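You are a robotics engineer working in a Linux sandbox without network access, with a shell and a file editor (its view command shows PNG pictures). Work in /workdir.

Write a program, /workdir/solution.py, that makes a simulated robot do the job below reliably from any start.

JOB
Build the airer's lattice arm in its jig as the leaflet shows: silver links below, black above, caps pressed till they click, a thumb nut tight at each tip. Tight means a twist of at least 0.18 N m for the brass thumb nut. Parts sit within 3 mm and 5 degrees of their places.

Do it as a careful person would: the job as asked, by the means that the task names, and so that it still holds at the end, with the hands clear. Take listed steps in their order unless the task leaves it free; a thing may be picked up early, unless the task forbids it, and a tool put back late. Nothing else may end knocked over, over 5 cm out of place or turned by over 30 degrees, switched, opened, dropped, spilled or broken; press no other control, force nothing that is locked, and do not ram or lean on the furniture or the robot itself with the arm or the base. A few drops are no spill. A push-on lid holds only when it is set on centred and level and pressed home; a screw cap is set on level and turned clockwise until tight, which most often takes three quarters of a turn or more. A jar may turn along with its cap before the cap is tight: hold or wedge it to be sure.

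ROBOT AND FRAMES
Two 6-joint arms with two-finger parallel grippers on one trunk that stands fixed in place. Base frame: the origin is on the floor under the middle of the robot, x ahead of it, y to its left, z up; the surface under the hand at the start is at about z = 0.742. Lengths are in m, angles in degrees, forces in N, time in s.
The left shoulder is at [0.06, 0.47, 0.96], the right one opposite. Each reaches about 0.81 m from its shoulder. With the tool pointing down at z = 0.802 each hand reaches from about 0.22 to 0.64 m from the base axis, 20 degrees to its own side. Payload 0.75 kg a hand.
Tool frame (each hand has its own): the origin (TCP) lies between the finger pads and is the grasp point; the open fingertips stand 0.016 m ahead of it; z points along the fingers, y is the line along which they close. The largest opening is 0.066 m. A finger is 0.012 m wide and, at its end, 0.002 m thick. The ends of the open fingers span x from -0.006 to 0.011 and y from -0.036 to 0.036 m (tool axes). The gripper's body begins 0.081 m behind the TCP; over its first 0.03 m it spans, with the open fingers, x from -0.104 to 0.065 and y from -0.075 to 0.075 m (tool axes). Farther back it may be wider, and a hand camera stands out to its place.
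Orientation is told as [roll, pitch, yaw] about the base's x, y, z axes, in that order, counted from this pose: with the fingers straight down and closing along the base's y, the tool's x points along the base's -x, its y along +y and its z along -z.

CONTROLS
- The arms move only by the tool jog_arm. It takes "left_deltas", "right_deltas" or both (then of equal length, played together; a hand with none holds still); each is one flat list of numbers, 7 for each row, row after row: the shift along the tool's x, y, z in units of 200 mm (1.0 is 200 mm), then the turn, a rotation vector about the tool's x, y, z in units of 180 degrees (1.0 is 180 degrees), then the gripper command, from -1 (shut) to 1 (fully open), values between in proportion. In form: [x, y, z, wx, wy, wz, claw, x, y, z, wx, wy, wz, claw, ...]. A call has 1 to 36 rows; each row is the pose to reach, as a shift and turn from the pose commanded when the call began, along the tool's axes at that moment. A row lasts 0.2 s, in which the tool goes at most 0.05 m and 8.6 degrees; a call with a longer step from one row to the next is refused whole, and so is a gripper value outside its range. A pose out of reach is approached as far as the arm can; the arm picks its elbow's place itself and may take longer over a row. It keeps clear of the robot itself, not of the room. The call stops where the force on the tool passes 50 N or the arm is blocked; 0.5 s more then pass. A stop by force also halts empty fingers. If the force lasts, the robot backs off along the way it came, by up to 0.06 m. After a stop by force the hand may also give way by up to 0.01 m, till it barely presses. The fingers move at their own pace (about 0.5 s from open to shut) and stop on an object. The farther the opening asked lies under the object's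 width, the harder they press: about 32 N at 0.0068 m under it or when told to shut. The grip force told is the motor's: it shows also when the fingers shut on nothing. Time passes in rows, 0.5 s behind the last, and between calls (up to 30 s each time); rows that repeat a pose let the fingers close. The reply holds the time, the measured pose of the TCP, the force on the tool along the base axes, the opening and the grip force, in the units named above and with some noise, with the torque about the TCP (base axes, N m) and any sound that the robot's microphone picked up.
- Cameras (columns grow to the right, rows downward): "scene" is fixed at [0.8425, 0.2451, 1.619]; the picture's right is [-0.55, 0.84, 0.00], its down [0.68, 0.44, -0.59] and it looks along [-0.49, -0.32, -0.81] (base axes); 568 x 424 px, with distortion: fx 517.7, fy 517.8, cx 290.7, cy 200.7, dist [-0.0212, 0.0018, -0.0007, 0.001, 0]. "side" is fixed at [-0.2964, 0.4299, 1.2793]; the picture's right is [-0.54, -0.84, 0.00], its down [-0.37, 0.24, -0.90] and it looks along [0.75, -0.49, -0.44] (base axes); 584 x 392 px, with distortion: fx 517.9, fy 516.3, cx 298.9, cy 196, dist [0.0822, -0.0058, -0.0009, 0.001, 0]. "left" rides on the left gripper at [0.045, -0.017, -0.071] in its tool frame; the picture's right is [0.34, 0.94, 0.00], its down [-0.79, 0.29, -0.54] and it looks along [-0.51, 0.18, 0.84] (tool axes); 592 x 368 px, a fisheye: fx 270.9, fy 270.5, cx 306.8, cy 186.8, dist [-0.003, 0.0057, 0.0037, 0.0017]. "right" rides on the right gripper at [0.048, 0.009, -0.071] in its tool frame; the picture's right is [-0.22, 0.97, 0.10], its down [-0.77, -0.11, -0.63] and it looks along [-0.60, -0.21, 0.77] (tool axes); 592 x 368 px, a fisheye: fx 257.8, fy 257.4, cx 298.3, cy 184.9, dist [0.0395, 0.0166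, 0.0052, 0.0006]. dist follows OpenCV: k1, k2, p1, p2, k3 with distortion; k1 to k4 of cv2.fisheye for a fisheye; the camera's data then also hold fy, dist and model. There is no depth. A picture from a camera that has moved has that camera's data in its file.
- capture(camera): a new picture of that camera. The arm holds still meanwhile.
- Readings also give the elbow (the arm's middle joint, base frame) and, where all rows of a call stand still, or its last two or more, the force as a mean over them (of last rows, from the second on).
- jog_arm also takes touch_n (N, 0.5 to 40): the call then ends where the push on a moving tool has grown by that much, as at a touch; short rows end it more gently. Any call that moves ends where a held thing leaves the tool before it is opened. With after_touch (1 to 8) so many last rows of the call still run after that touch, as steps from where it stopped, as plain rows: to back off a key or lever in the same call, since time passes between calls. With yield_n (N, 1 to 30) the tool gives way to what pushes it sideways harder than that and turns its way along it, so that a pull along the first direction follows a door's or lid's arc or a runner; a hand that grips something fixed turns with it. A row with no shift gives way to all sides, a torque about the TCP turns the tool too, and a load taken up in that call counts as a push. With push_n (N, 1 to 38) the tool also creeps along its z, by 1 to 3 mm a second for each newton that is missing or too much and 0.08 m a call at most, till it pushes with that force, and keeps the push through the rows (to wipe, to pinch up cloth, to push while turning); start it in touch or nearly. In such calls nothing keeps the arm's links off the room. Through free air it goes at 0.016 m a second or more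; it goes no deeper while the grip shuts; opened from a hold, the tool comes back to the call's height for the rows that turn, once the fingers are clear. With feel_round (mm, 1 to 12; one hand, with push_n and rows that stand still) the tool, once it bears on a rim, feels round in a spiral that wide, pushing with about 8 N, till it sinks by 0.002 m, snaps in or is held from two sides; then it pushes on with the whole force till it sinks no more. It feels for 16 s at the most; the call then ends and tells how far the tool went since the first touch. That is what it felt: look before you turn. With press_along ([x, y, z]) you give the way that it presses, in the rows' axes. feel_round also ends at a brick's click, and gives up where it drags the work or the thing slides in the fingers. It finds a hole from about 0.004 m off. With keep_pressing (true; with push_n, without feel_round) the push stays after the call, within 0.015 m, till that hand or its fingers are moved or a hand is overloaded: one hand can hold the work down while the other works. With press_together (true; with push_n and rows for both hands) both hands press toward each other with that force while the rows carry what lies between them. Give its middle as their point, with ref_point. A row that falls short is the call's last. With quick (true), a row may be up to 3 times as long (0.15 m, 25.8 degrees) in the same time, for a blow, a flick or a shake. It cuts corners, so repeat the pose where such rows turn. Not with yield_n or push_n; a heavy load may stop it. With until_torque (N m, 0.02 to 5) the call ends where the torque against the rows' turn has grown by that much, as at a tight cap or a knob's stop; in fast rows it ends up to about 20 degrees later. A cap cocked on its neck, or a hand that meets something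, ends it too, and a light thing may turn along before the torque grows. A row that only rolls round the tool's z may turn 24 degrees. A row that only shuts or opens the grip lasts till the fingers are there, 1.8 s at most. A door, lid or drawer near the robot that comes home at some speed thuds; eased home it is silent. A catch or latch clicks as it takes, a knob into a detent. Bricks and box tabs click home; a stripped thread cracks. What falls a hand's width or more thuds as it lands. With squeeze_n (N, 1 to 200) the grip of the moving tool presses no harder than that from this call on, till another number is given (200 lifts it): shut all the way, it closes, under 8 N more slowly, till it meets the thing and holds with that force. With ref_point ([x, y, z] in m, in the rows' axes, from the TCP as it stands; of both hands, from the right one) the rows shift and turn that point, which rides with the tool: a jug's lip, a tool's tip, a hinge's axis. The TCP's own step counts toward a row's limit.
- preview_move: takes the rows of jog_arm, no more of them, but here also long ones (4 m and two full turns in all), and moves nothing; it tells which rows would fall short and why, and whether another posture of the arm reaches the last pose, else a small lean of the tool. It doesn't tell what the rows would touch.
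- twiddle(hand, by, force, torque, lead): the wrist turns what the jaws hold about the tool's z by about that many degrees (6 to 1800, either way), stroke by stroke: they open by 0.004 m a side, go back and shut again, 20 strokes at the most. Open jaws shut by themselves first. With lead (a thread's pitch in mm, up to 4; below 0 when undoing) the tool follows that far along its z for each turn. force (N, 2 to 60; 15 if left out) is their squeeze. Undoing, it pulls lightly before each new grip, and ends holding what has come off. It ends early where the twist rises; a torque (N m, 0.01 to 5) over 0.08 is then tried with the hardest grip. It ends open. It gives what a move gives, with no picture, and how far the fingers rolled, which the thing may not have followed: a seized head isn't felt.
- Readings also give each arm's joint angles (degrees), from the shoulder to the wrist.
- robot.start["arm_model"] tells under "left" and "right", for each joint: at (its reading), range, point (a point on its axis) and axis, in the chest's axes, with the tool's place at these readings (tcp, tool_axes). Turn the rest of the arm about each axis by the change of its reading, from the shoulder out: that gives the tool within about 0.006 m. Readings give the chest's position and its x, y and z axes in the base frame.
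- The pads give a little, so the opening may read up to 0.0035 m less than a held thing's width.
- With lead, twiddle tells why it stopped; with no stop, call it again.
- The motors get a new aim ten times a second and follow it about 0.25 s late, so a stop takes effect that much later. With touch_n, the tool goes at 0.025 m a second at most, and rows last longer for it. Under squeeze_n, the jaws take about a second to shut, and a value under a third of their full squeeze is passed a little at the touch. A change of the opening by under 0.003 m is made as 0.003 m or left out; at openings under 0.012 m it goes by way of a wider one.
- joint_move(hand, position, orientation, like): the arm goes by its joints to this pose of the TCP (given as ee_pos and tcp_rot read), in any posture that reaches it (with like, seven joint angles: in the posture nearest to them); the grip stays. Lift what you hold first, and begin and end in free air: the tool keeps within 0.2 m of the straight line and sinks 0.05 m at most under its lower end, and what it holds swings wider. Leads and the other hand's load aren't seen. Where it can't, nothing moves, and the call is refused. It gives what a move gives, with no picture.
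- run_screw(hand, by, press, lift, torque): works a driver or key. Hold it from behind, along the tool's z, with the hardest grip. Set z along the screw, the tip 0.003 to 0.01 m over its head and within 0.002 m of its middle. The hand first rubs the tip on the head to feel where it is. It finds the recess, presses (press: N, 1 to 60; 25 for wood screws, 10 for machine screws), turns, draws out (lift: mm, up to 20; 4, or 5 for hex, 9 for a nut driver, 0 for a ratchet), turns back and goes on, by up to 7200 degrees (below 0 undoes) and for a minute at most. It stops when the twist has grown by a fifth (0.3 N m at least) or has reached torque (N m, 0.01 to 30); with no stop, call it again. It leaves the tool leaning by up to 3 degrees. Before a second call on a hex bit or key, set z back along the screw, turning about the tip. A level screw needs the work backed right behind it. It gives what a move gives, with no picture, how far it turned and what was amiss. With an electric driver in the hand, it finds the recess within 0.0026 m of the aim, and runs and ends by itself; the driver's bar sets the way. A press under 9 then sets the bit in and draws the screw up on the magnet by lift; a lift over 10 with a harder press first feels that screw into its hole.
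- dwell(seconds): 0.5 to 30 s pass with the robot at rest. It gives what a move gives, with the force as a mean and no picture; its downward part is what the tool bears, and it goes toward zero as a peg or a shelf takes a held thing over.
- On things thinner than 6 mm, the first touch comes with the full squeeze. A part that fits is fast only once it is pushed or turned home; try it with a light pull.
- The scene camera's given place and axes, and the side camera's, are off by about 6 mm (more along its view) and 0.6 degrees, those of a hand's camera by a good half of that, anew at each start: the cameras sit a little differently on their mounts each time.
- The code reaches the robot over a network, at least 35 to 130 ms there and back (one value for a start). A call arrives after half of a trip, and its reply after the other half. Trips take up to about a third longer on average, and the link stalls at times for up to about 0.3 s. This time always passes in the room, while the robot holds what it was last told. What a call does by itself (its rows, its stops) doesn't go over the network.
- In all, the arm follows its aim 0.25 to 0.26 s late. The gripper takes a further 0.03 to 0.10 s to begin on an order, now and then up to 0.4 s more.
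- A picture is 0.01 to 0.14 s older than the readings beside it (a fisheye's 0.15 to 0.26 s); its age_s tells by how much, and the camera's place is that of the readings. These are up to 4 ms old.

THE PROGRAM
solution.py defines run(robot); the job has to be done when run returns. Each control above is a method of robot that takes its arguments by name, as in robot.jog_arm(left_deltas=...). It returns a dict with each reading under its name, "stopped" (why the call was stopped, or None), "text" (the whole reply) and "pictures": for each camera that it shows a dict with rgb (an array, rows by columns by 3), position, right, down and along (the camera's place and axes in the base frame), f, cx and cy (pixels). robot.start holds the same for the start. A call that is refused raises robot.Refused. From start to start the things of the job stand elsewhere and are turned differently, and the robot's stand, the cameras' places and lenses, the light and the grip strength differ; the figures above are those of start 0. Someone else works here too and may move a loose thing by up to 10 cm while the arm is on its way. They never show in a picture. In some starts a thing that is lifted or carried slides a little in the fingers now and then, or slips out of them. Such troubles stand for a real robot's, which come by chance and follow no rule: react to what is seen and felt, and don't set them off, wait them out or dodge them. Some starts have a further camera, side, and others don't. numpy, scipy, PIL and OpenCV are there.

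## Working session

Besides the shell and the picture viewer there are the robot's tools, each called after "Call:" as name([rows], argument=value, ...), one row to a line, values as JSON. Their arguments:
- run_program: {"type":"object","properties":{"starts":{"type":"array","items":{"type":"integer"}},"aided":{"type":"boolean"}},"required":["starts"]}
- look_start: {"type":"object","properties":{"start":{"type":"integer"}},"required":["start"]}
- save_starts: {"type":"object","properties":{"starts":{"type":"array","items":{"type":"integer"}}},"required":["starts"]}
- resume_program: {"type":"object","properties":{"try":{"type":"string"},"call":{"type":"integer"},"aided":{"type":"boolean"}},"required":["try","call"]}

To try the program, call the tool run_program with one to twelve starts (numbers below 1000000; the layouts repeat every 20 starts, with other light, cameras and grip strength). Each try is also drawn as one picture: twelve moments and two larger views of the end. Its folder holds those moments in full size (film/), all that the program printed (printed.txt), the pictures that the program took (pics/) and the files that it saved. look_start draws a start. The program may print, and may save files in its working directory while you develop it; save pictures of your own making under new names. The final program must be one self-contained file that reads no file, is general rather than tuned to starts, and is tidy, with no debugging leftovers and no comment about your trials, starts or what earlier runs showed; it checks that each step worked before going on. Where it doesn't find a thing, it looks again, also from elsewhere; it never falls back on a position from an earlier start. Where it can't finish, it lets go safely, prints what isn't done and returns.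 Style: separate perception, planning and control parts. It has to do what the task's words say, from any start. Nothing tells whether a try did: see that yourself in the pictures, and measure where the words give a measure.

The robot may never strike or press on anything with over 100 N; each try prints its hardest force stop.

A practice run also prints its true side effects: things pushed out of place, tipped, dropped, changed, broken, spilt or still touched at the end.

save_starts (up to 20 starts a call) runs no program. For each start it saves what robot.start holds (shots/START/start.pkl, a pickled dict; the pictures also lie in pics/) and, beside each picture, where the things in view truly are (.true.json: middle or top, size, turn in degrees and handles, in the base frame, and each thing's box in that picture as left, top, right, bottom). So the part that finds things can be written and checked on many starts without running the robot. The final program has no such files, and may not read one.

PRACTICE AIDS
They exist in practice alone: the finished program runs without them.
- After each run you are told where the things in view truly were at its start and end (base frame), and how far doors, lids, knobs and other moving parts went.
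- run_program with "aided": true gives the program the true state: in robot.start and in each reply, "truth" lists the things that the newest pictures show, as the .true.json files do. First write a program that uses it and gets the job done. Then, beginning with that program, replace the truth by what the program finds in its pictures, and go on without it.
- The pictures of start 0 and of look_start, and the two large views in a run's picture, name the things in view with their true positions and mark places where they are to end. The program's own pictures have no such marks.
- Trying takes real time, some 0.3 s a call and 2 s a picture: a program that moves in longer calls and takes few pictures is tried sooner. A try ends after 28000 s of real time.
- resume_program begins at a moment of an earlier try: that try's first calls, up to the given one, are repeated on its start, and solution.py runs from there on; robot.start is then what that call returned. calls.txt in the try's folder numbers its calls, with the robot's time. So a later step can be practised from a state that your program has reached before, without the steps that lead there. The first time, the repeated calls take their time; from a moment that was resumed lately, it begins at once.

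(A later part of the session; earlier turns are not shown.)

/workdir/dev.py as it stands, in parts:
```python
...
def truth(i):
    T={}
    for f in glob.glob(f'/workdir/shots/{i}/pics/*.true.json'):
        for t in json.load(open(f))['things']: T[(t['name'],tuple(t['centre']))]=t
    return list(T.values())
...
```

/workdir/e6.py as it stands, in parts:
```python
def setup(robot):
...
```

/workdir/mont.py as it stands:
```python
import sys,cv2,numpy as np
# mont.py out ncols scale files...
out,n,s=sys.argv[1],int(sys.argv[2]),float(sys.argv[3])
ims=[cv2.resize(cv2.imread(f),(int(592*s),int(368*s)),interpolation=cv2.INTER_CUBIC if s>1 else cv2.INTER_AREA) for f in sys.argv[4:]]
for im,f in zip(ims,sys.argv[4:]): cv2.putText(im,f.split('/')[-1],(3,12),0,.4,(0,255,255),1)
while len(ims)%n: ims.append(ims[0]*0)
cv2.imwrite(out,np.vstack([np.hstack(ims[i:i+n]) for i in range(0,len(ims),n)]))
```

```bash
cd /workdir && cat src/30_plan.py src/40_control.py e6.py rec.py dev.py
```

```text
# =============================================================================
# Planning
# =============================================================================

def tolerance(sideways, height, tilt, yaw):
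    """A tolerance on a pose, from millimetres and degrees."""
    return np.r_[np.array([sideways, sideways, height]) * MM, np.array([tilt, tilt, yaw]) * DEG]


def pointing(position, heading, lean):
    """The tool with its fingers down, their tips leaning toward the heading and its camera behind."""
    return Pose(position, rot_z(heading) @ rot_y(np.pi - lean))


# =============================================================================
# Control
# =============================================================================

class Interrupted(Failed):
    """A call ended before its last row."""


class Friction:
    """How far a joint's command has to lie from where the joint is to come to rest."""

    FORWARD = np.array([0.13, -0.25, 0.05, 0.16, 0.2, 0.18]) * DEG
    BACKWARD = np.array([-0.13, -2.6, -0.75, -0.16, -0.2, -0.18]) * DEG
    SCATTER = np.array([0.07, 0.07, 0.17, 0.14, 0.16, 0.2]) * DEG

    def __init__(self, arm):
        self.arm = arm
        self.forward, self.backward = self.FORWARD.copy(), self.BACKWARD.copy()
        self.drift = np.zeros(6)

    def lead(self, q, ways):
        """The lead at posture q for joints that go forward (1) or backward (-1), or stay (0)."""
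        _, points, axes = self.arm.frames(q)
        upper, fore, tool = np.cross([unit(points[2] - points[1]), axes[3], axes[5]], -UP)
        sag = -DEG * np.array([0, (1.2 * upper + 0.8 * fore + 0.16 * tool) @ axes[1] - 1.6,
                               (1.2 * fore + 0.24 * tool) @ axes[2] - 1.08,
                               0.55 * tool @ axes[3], 0.45 * tool @ axes[4], 0])
        resting = np.maximum((self.forward + self.backward) / 2, self.forward - 0.6 * DEG)
        return sag + self.drift + np.select([ways > 0, ways < 0], [self.forward, self.backward], resting)

    def learn(self, before, after, aim, ways):
        """Takes in how the joints came to rest after a free move."""
        surplus = np.clip(aim - after - self.lead(after, ways), -0.5 * DEG, 0.5 * DEG)
        moved = (after - before) * ways > 0.06 * DEG
        surplus *= moved | (surplus * ways > 0)
        self.drift = 0.8 * self.drift + 0.3 * surplus
        self.forward += 0.1 * surplus * (ways > 0) + 0.01 * (self.FORWARD - self.forward)
        self.backward += 0.1 * surplus * (ways < 0) + 0.01 * (self.BACKWARD - self.backward)


class Hand:
    """Moves one hand to true poses, making up for the joints' friction and sag."""

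    STIFFNESS = np.array([100.0, 100.0, 60.0, 20.0, 20.0, 10.0])

    def __init__(self, robot, side, calibration):
        self.robot, self.side, self.calibration = robot, side, calibration
        self.arm = calibration.arms[side]
        self.friction = Friction(self.arm)
        self.claw = 1.0
        self.sounds = []
        self._read(robot.start)
        self.aim, self.aim_known = self.joints, False

    @property
    def pose(self):
        return self.calibration.tool(self.side, self.joints)

    def _read(self, reply):
        self.joints = self.arm.read_joints(reply)
        self.opening = reply[self.side + "_gripper_width"]
        self.force = np.array(reply[self.side + "_force"])
        self.moment = np.array(reply[self.side + "_moment"])
        self.text = reply["text"]

    def _lose_aim(self):
        self.aim, self.aim_known = self.joints + self.friction.lead(self.joints, np.zeros(6)), False

    def _regain_aim(self):
        """Makes the commanded pose known again by an absolute move on the spot."""
        pose = self.arm.pose(self.aim)
        angles = Rotation.from_matrix(pose.R @ rot_y(np.pi)).as_euler("xyz", degrees=True)
        try:
            reply = self.robot.joint_move(hand=self.side, position=pose.p.tolist(), orientation=angles.tolist())
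        except self.robot.Refused:
            return
        self._read(reply)
        self.aim_known = not reply["stopped"]

    def _play(self, aims, rest=0):
        """Commands these joint angles one after the other, then rests for some rows."""
        rows, last = [], self.aim
        for aim in aims:
            step = self.arm.pose(last).step_to(self.arm.pose(aim))
            count = int(max(norm(step[:3]) / 0.045, norm(step[3:]) / (8 * DEG))) + 1
            rows += list(np.linspace(last, aim, count + 1)[1:])
            last = aim
        rows += [last] * rest
        for first in range(0, len(rows), 36):
            start, deltas = self.arm.pose(self.aim).inverse(), []
            for aim in rows[first:first + 36]:
                step = start @ self.arm.pose(aim)
                deltas += np.round(np.r_[step.p / 0.2, rotvec(step.R) / np.pi, self.claw], 8).tolist()
            reply = self.robot.jog_arm(**{self.side + "_deltas": deltas})
            self._read(reply)
            self.aim = aim
            if reply["stopped"] or "out of reach" in reply["text"]:
                self._lose_aim()
                raise Interrupted(f"the {self.side} hand was stopped: {reply['stopped'] or 'out of reach'}")

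    def _follow(self, path, rest):
        """Takes the joints along a path of postures."""
        aims, last, ways = [], self.joints, np.zeros(6)
        turned_at = self.joints
        for q in path:
            new = np.where(abs(q - last) > 0.03 * DEG, np.sign(q - last), ways)
            turned_at = np.where(new != ways, last, turned_at)
            if not aims:
                aims.append(last + self.friction.lead(last, new))
            aims.append(q + self.friction.lead(q, new))
            last, ways = q, new
        self._play(aims, rest)
        self.friction.learn(turned_at, self.joints, self.aim, ways * (abs(last - turned_at) > 0.5 * DEG))

    def travel(self, goal):
        """Swings through free air to a pose; the fingertips' height changes evenly on the way."""
        if not self.aim_known:
            self._regain_aim()
        tips = Fingers.END * UP
        start, end = self.joints, self.calibration.joints(self.side, goal)
        first, last = self.arm.pose(start)(tips), self.arm.pose(end)(tips)
        count = int(max(norm(last - first) / 0.025, abs(end - start).max() / (5 * DEG))) + 2
        path = []
        for share in (1 - np.cos(np.linspace(0, np.pi, count + 1)[1:])) / 2:
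            pose = self.arm.pose(start + share * (end - start))
            path.append(self.arm.joints(pose.raised((first + share * (last - first) - pose(tips))[2])))
        self._follow(path, rest=2)

    def glide(self, goal, focus=(0, 0, 0), pace=0.008, rest=1):
        """Moves to a pose so that the focus, a point of the tool, goes in a straight line."""
        start, end = self.pose @ Pose(focus), goal @ Pose(focus)
        step = start.step_to(end)
        count = int(max(norm(step[:3]) / pace, norm(step[3:]) / (4 * DEG))) + 1
        poses = (start.nudged(step * k / count) @ Pose(focus).inverse() for k in range(1, count + 1))
        self._follow([self.calibration.joints(self.side, pose) for pose in poses], rest)

    def miss(self, goal, focus):
        """The shift of the focus and the turn that are left to a goal."""
        return (self.pose @ Pose(focus)).step_to(goal @ Pose(focus))

    def nudge(self, miss, focus, tolerance, free=True):
        """One small move, by those joints that make up most of the miss for the least scatter."""
        rates = self.arm.rates(self.joints, focus) / tolerance[:, None]
        wanted = miss / tolerance
        best, turns = np.inf, None
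        for chosen in grid(*[[0, 1]] * 6)[1:]:
            part = rates * chosen
            trial = np.linalg.solve(part.T @ part + np.eye(6) / (4 * DEG) ** 2, part.T @ wanted)
            cost = np.sum((part @ trial - wanted) ** 2) + np.sum((part * Friction.SCATTER) ** 2)
            if cost < best:
                best, turns = cost, trial
        before, ways = self.joints, np.sign(turns)
        self._play([before + turns + self.friction.lead(before, ways)])
        if free:
            self.friction.learn(before, self.joints, self.aim, ways)

    def settle(self, goal, focus, tolerance, tries=20):
        """Nudges until the miss is within the tolerance, which widens slowly; tells if it got there."""
        for attempt in range(tries):
            miss = self.miss(goal, focus)
            share = miss / tolerance
            if max(norm(share[:2]), abs(share[2:]).max()) < 1 + 0.6 * attempt / tries:
                return True
            self.nudge(miss, focus, tolerance)
        return False

    def open_to(self, opening):
        self.claw = float(np.clip(2 * opening / HandCamera.FULL_OPENING - 1, -1, 1))
        self._play([self.aim], rest=2)

    def rest(self):
        self._play([self.aim])


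def setup(robot):
    st=robot.start
    views=[View(p,p.told) for p in (Picture(st['pictures'][c]) for c in('scene','side') if c in st['pictures'])]
    cal=Calibration({s:ArmModel(s,st) for s in SIDES},find_jig(views,.757))
    H={s:Hand(robot,s,cal) for s in SIDES}; C={s:HandCamera(s,st,cal) for s in SIDES}
    def look(s,things=(),held=None,data=None):
        h=H[s]; v=C[s].view(data or robot.capture(camera=s)['pictures'][s],h.joints,h.opening,things,held)
        dbg('look',s,C[s].saw_jig,C[s].fit.count,round(C[s].fit.share,2),C[s].fit.x[:3]*1e3,C[s].fit.x[3:]/DEG,'jig',cal.jig().pose.p*1e3,round(cal.jig().scale,4)); return v
    for s in SIDES: look(s,data=st['pictures'][s])
    for s,g in zip(SIDES,(1,-1)): H[s].travel(pointing((.3,g*.36,.96),-g*20*DEG,0))
    for s,g in zip(SIDES,(1,-1)):
        for x,y,z,hd,ln in((-.04,.28,.17,0,-8),(-.14,.09,.17,0,0),(-.01,.05,.11,-45,22),(0,.12,.09,-90,15),(.0,.15,.08,45,0),(.0,.26,.12,-90,0)):
            H[s].travel(cal.jig().pose@pointing((x,g*y,z),g*hd*DEG,ln*DEG)); look(s)
        H[s].travel(pointing((.3,g*.36,.96),-g*20*DEG,0))
    cal.refit(); dbg(cal.x[5:27]/cal.ARM_SPREAD,cal.x[27:]/cal.ARM_SPREAD,[np.median(C[s].whites,0) for s in SIDES])
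    return cal,H,C,look

# ---- dev recorder ----
import pickle as _pk, time as _tm, traceback as _tb
np.set_printoptions(precision=2,suppress=True,linewidth=200)
_OUT=open('dev.txt','w')
def dbg(*a): print(f'[{len(Rec.log)-1}]',*a,file=_OUT,flush=True)
class Rec:
    log=[]
    def __init__(s,robot): s.r=robot; s.start=robot.start; s.Refused=robot.Refused; s.log.append(('start',{},robot.start))
    def __getattr__(s,name):
        def call(**k):
            try: r=getattr(s.r,name)(**k)
            except s.r.Refused as e: dbg('REFUSED',name,e); raise
            s.log.append((name,k,r))
            extra=[l for l in r['text'].split('\n') if not l.startswith(('time_s','left_','right_','chest','taken')) and 'joints allow' not in l]
            if extra or r['stopped']: dbg('TEXT',name,extra,r['stopped'])
            return r
        return call
_run=run
def run(robot):
    try: _run(Rec(robot))
    except Exception: dbg(_tb.format_exc()); print(_tb.format_exc()[-600:])
    finally: dbg('cpu',_tm.process_time()); _pk.dump(Rec.log,open('log.pkl','wb'))
import glob,pickle,sys,json,os
for _f in sorted(glob.glob('/workdir/src/*.py')): exec(compile(open(_f).read(),_f,'exec'))
np.set_printoptions(precision=2,suppress=True,linewidth=200)
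def start(i): return pickle.load(open(f'/workdir/shots/{i}/start.pkl','rb'))
def truth(i):
    T={}
    for f in glob.glob(f'/workdir/shots/{i}/pics/*.true.json'):
        for t in json.load(open(f))['things']: T[(t['name'],tuple(t['centre']))]=t
    return list(T.values())
def readpose(r,side): return Pose(r[side+'_ee_pos'],Rotation.from_euler('xyz',r[side+'_tcp_rot'],degrees=True).as_matrix()@np.diag([-1.,1,-1]))
def draw(pic,edges_list,s=2,box=None,g=.7,agrees=None):
    im=(255*(np.clip(pic.rgb[:,:,::-1],0,255)/255.)**g).astype(np.uint8)
    im[pic.usable==0]=im[pic.usable==0]*.6+np.array([40,0,40])
    x0,y0,x1,y1=[int(v) for v in (box if box is not None else (0,0,im.shape[1],im.shape[0]))]
    im=cv2.warpAffine(im,np.array([[s,0,(.5-x0)*s-.5],[0,s,(.5-y0)*s-.5]],float),(int((x1-x0)*s),int((y1-y0)*s)),flags=cv2.INTER_CUBIC)
    for k,e in enumerate(edges_list):
        uv=(pic.project(e.points if hasattr(e,'points') else e)-[x0,y0]+.5)*s-.5
        for j,(u,v) in enumerate(uv):
            col=[(0,255,0),(0,255,255),(255,0,255),(255,255,0)][k%4]
            if agrees is not None and k==0 and not agrees[j]: col=(0,0,255)
            if abs(u)<5000 and abs(v)<5000: cv2.circle(im,(int(u*16),int(v*16)),14,col,-1,cv2.LINE_AA,4)
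    return im
def mont(ims,n,out='/workdir/v/a.png'):
    ims=list(ims); h=max(i.shape[0] for i in ims); w=max(i.shape[1] for i in ims)
    ims=[np.pad(i,((0,h-i.shape[0]),(0,w-i.shape[1]),(0,0))) for i in ims]
    while len(ims)%n: ims.append(ims[0]*0)
    cv2.imwrite(out,np.vstack([np.hstack(ims[i:i+n]) for i in range(0,len(ims),n)]))
```

View /workdir/start0/pics/000_scene.png

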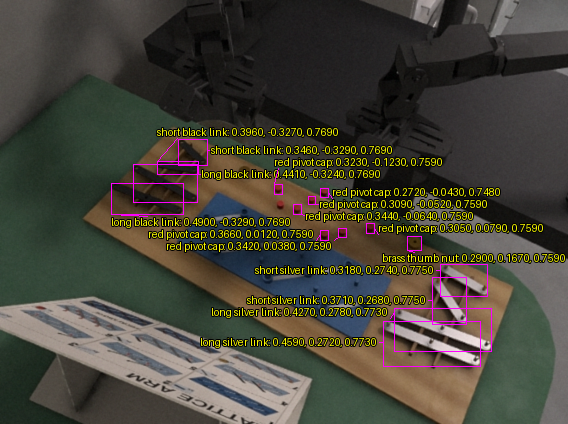

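```bash
cd /workdir && ls runs runs/008_start0 runs/008_start0/pics && python -c "
from dev import *
for t in truth(0): print(t)
" && cat t7.py | head -60
```

```text
runs:
003_start0
004_start0
004_start1
005_start0
006_start0
006_start1
006_start12
007_start0
008_start0

runs/008_start0:
calls.txt
dev.txt
film
film.png
log.pkl
pics
printed.txt
solution.py

runs/008_start0/pics:
000_left.json
000_left.png
000_right.json
000_right.png
000_scene.json
000_scene.png
000_side.json
000_side.png
008_left.json
008_left.png
010_left.json
010_left.png
013_left.json
013_left.png
015_left.json
015_left.png
018_left.json
018_left.png
021_left.json
021_left.png
025_right.json
025_right.png
027_right.json
027_right.png
030_right.json
030_right.png
032_right.json
032_right.png
035_right.json
035_right.png
038_right.json
038_right.png
{'name': 'long silver link', 'centre': [0.459, 0.272, 0.773], 'size': [0.164, 0.016, 0.023], 'yaw': 99.0, 'tilt': 0, 'foot_top_z': [0.762, 0.785], 'box': [329, 189, 433, 208]}
{'name': 'long silver link', 'centre': [0.427, 0.278, 0.773], 'size': [0.164, 0.016, 0.023], 'yaw': 100.0, 'tilt': 0, 'foot_top_z': [0.762, 0.785], 'box': [343, 171, 449, 197]}
{'name': 'short silver link', 'centre': [0.371, 0.268, 0.775], 'size': [0.09, 0.016, 0.026], 'yaw': 57.0, 'tilt': 0, 'foot_top_z': [0.762, 0.788], 'box': [392, 117, 430, 173]}
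{'name': 'short silver link', 'centre': [0.318, 0.274, 0.775], 'size': [0.09, 0.016, 0.026], 'yaw': -93.0, 'tilt': 0, 'foot_top_z': [0.762, 0.788], 'box': [404, 92, 464, 131]}
{'name': 'long black link', 'centre': [0.49, -0.329, 0.769], 'size': [0.164, 0.016, 0.004], 'yaw': 99.0, 'tilt': 0, 'foot_top_z': [0.767, 0.771], 'box': [-4, 101, 54, 140]}
{'name': 'long black link', 'centre': [0.441, -0.324, 0.769], 'size': [0.164, 0.016, 0.004], 'yaw': 92.0, 'tilt': 0, 'foot_top_z': [0.767, 0.771], 'box': [-2, 67, 58, 120]}
{'name': 'short black link', 'centre': [0.396, -0.327, 0.769], 'size': [0.09, 0.016, 0.004], 'yaw': -69.0, 'tilt': 0, 'foot_top_z': [0.767, 0.771], 'box': [6, 51, 34, 77]}
{'name': 'short black link', 'centre': [0.346, -0.329, 0.769], 'size': [0.09, 0.016, 0.004], 'yaw': -104.0, 'tilt': 0, 'foot_top_z': [0.767, 0.771], 'box': [11, 20, 39, 56]}
{'name': 'red pivot cap', 'centre': [0.305, 0.079, 0.759], 'size': [0.015, 0.015, 0.013], 'yaw': -165.0, 'tilt': 0, 'foot_top_z': [0.753, 0.766], 'box': [279, 34, 292, 48]}
{'name': 'red pivot cap', 'centre': [0.272, -0.043, 0.748], 'size': [0.015, 0.015, 0.013], 'yaw': 62.0, 'tilt': 0, 'foot_top_z': [0.742, 0.754], 'box': [183, -18, 202, 0]}
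{'name': 'red pivot cap', 'centre': [0.309, -0.052, 0.759], 'size': [0.015, 0.015, 0.013], 'yaw': -50.0, 'tilt': 0, 'foot_top_z': [0.753, 0.766], 'box': [165, 11, 184, 29]}
{'name': 'red pivot cap', 'centre': [0.323, -0.123, 0.759], 'size': [0.015, 0.015, 0.013], 'yaw': -29.0, 'tilt': 0, 'foot_top_z': [0.753, 0.766], 'box': [111, 15, 132, 34]}
{'name': 'red pivot cap', 'centre': [0.342, 0.038, 0.759], 'size': [0.015, 0.015, 0.013], 'yaw': 68.0, 'tilt': 0, 'foot_top_z': [0.753, 0.766], 'box': [233, 56, 248, 70]}
{'name': 'red pivot cap', 'centre': [0.366, 0.012, 0.759], 'size': [0.015, 0.015, 0.013], 'yaw': 56.0, 'tilt': 0, 'foot_top_z': [0.753, 0.766], 'box': [207, 70, 223, 86]}
{'name': 'brass thumb nut', 'centre': [0.29, 0.167, 0.759], 'size': [0.024, 0.024, 0.012], 'yaw': 177.0, 'tilt': 0, 'foot_top_z': [0.753, 0.765], 'box': [352, 44, 378, 67]}
{'name': 'red pivot cap', 'centre': [0.344, -0.064, 0.759], 'size': [0.015, 0.015, 0.013], 'yaw': -175.0, 'tilt': 0, 'foot_top_z': [0.753, 0.766], 'box': [150, 40, 168, 55]}
from explib import *
def G(q):
    u=np.sin(q[1]+BEND); f=np.sin(q[1]+q[2]); F=Ry(q[1]+q[2]); A=F@Rz(q[3]); t=(A@Ry(q[4]))[:,2]
    m=np.cross(t,[0,0,-1.])
    return np.array([0,.6*u+.4*f+.08*t[0]-.8,f+.2*t[0]-.9,m@F[:,2],m@A[:,1],0])
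for st in(0,1,12):
  for side in('left','right'):
    L=[r for r in pickle.load(open(f'runs/006_start{st}/log.pkl','rb')) if r['tag'] in('jog','jm') and r['side']==side]; D=[]
    for a,b in zip(L,L[1:]):
        qc=ik(side,b['cp'],b['cR']); q=qfine(side,b); w=Rot.from_matrix(a['cR']@b['cR'].T).as_rotvec()
        qb=ik(side,b['cp']+.35*(a['cp']-b['cp']),Rot.from_rotvec(w*.35).as_matrix()@b['cR'])
        if qb is not None: D.append((np.degrees(qc-qb),G(q),np.degrees(qc-q)))
    D=np.array(D)
    for sg in(1,-1):
        o=f'{st} {side[0]} {sg:+d}'
        for j in range(6):
            m=sg*D[:,0,j]>[.5,1.5,1,.5,.5,.5][j]; A=np.c_[np.ones(m.sum()),D[m,1,j]]; c=np.linalg.lstsq(A,D[m,2,j],rcond=None)[0]
            o+=' | %5.2f %5.2f sd%.2f'%(*c,(A@c-D[m,2,j]).std())
        print(o)
```

```bash
cd /workdir && python mont.py v/a.png 3 1 runs/008_start0/pics/0{08,10,13,15,18,21}_left.png runs/008_start0/pics/0{25,27,30,32,35,38}_right.png; ls v | head
```

```text
a.png
b.png
c.png
d.png
m0.png
m1.png
m2.png
m3.png
```

View /workdir/v/a.png

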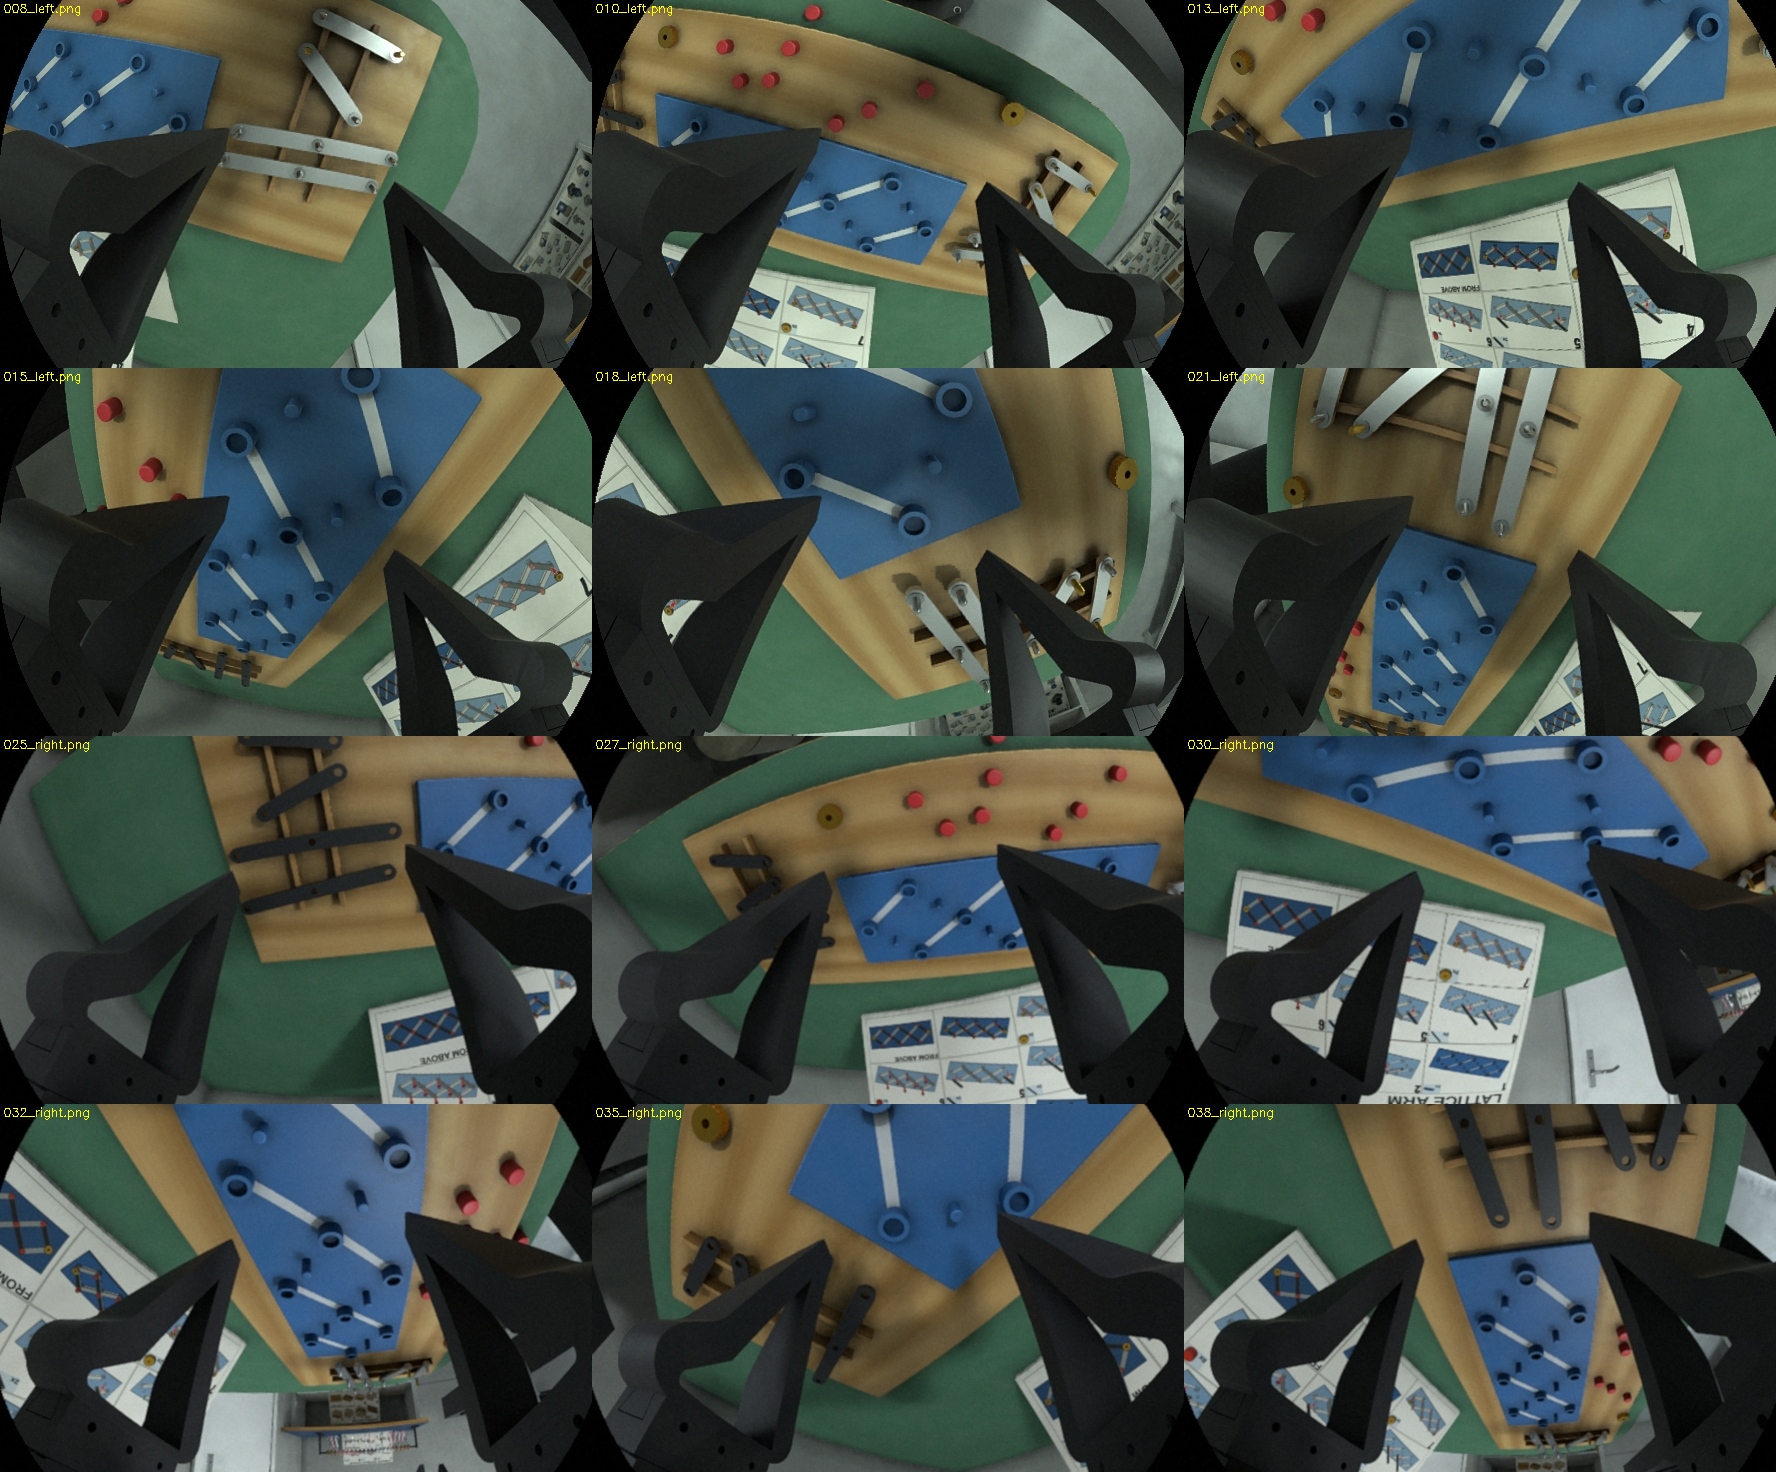

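```bash
cd /workdir && sed -i 's/(-.04,.28,.17,0,-8),(-.14,.09,.17,0,0)/(-.04,.28,.18,0,-18),(-.14,.09,.17,0,-18)/' e6.py && cat > e8.py <<'E'
def run(robot):
    setup(robot)
E
cat src/*.py e6.py e8.py rec.py > solution.py
```

```text
(no output)
```

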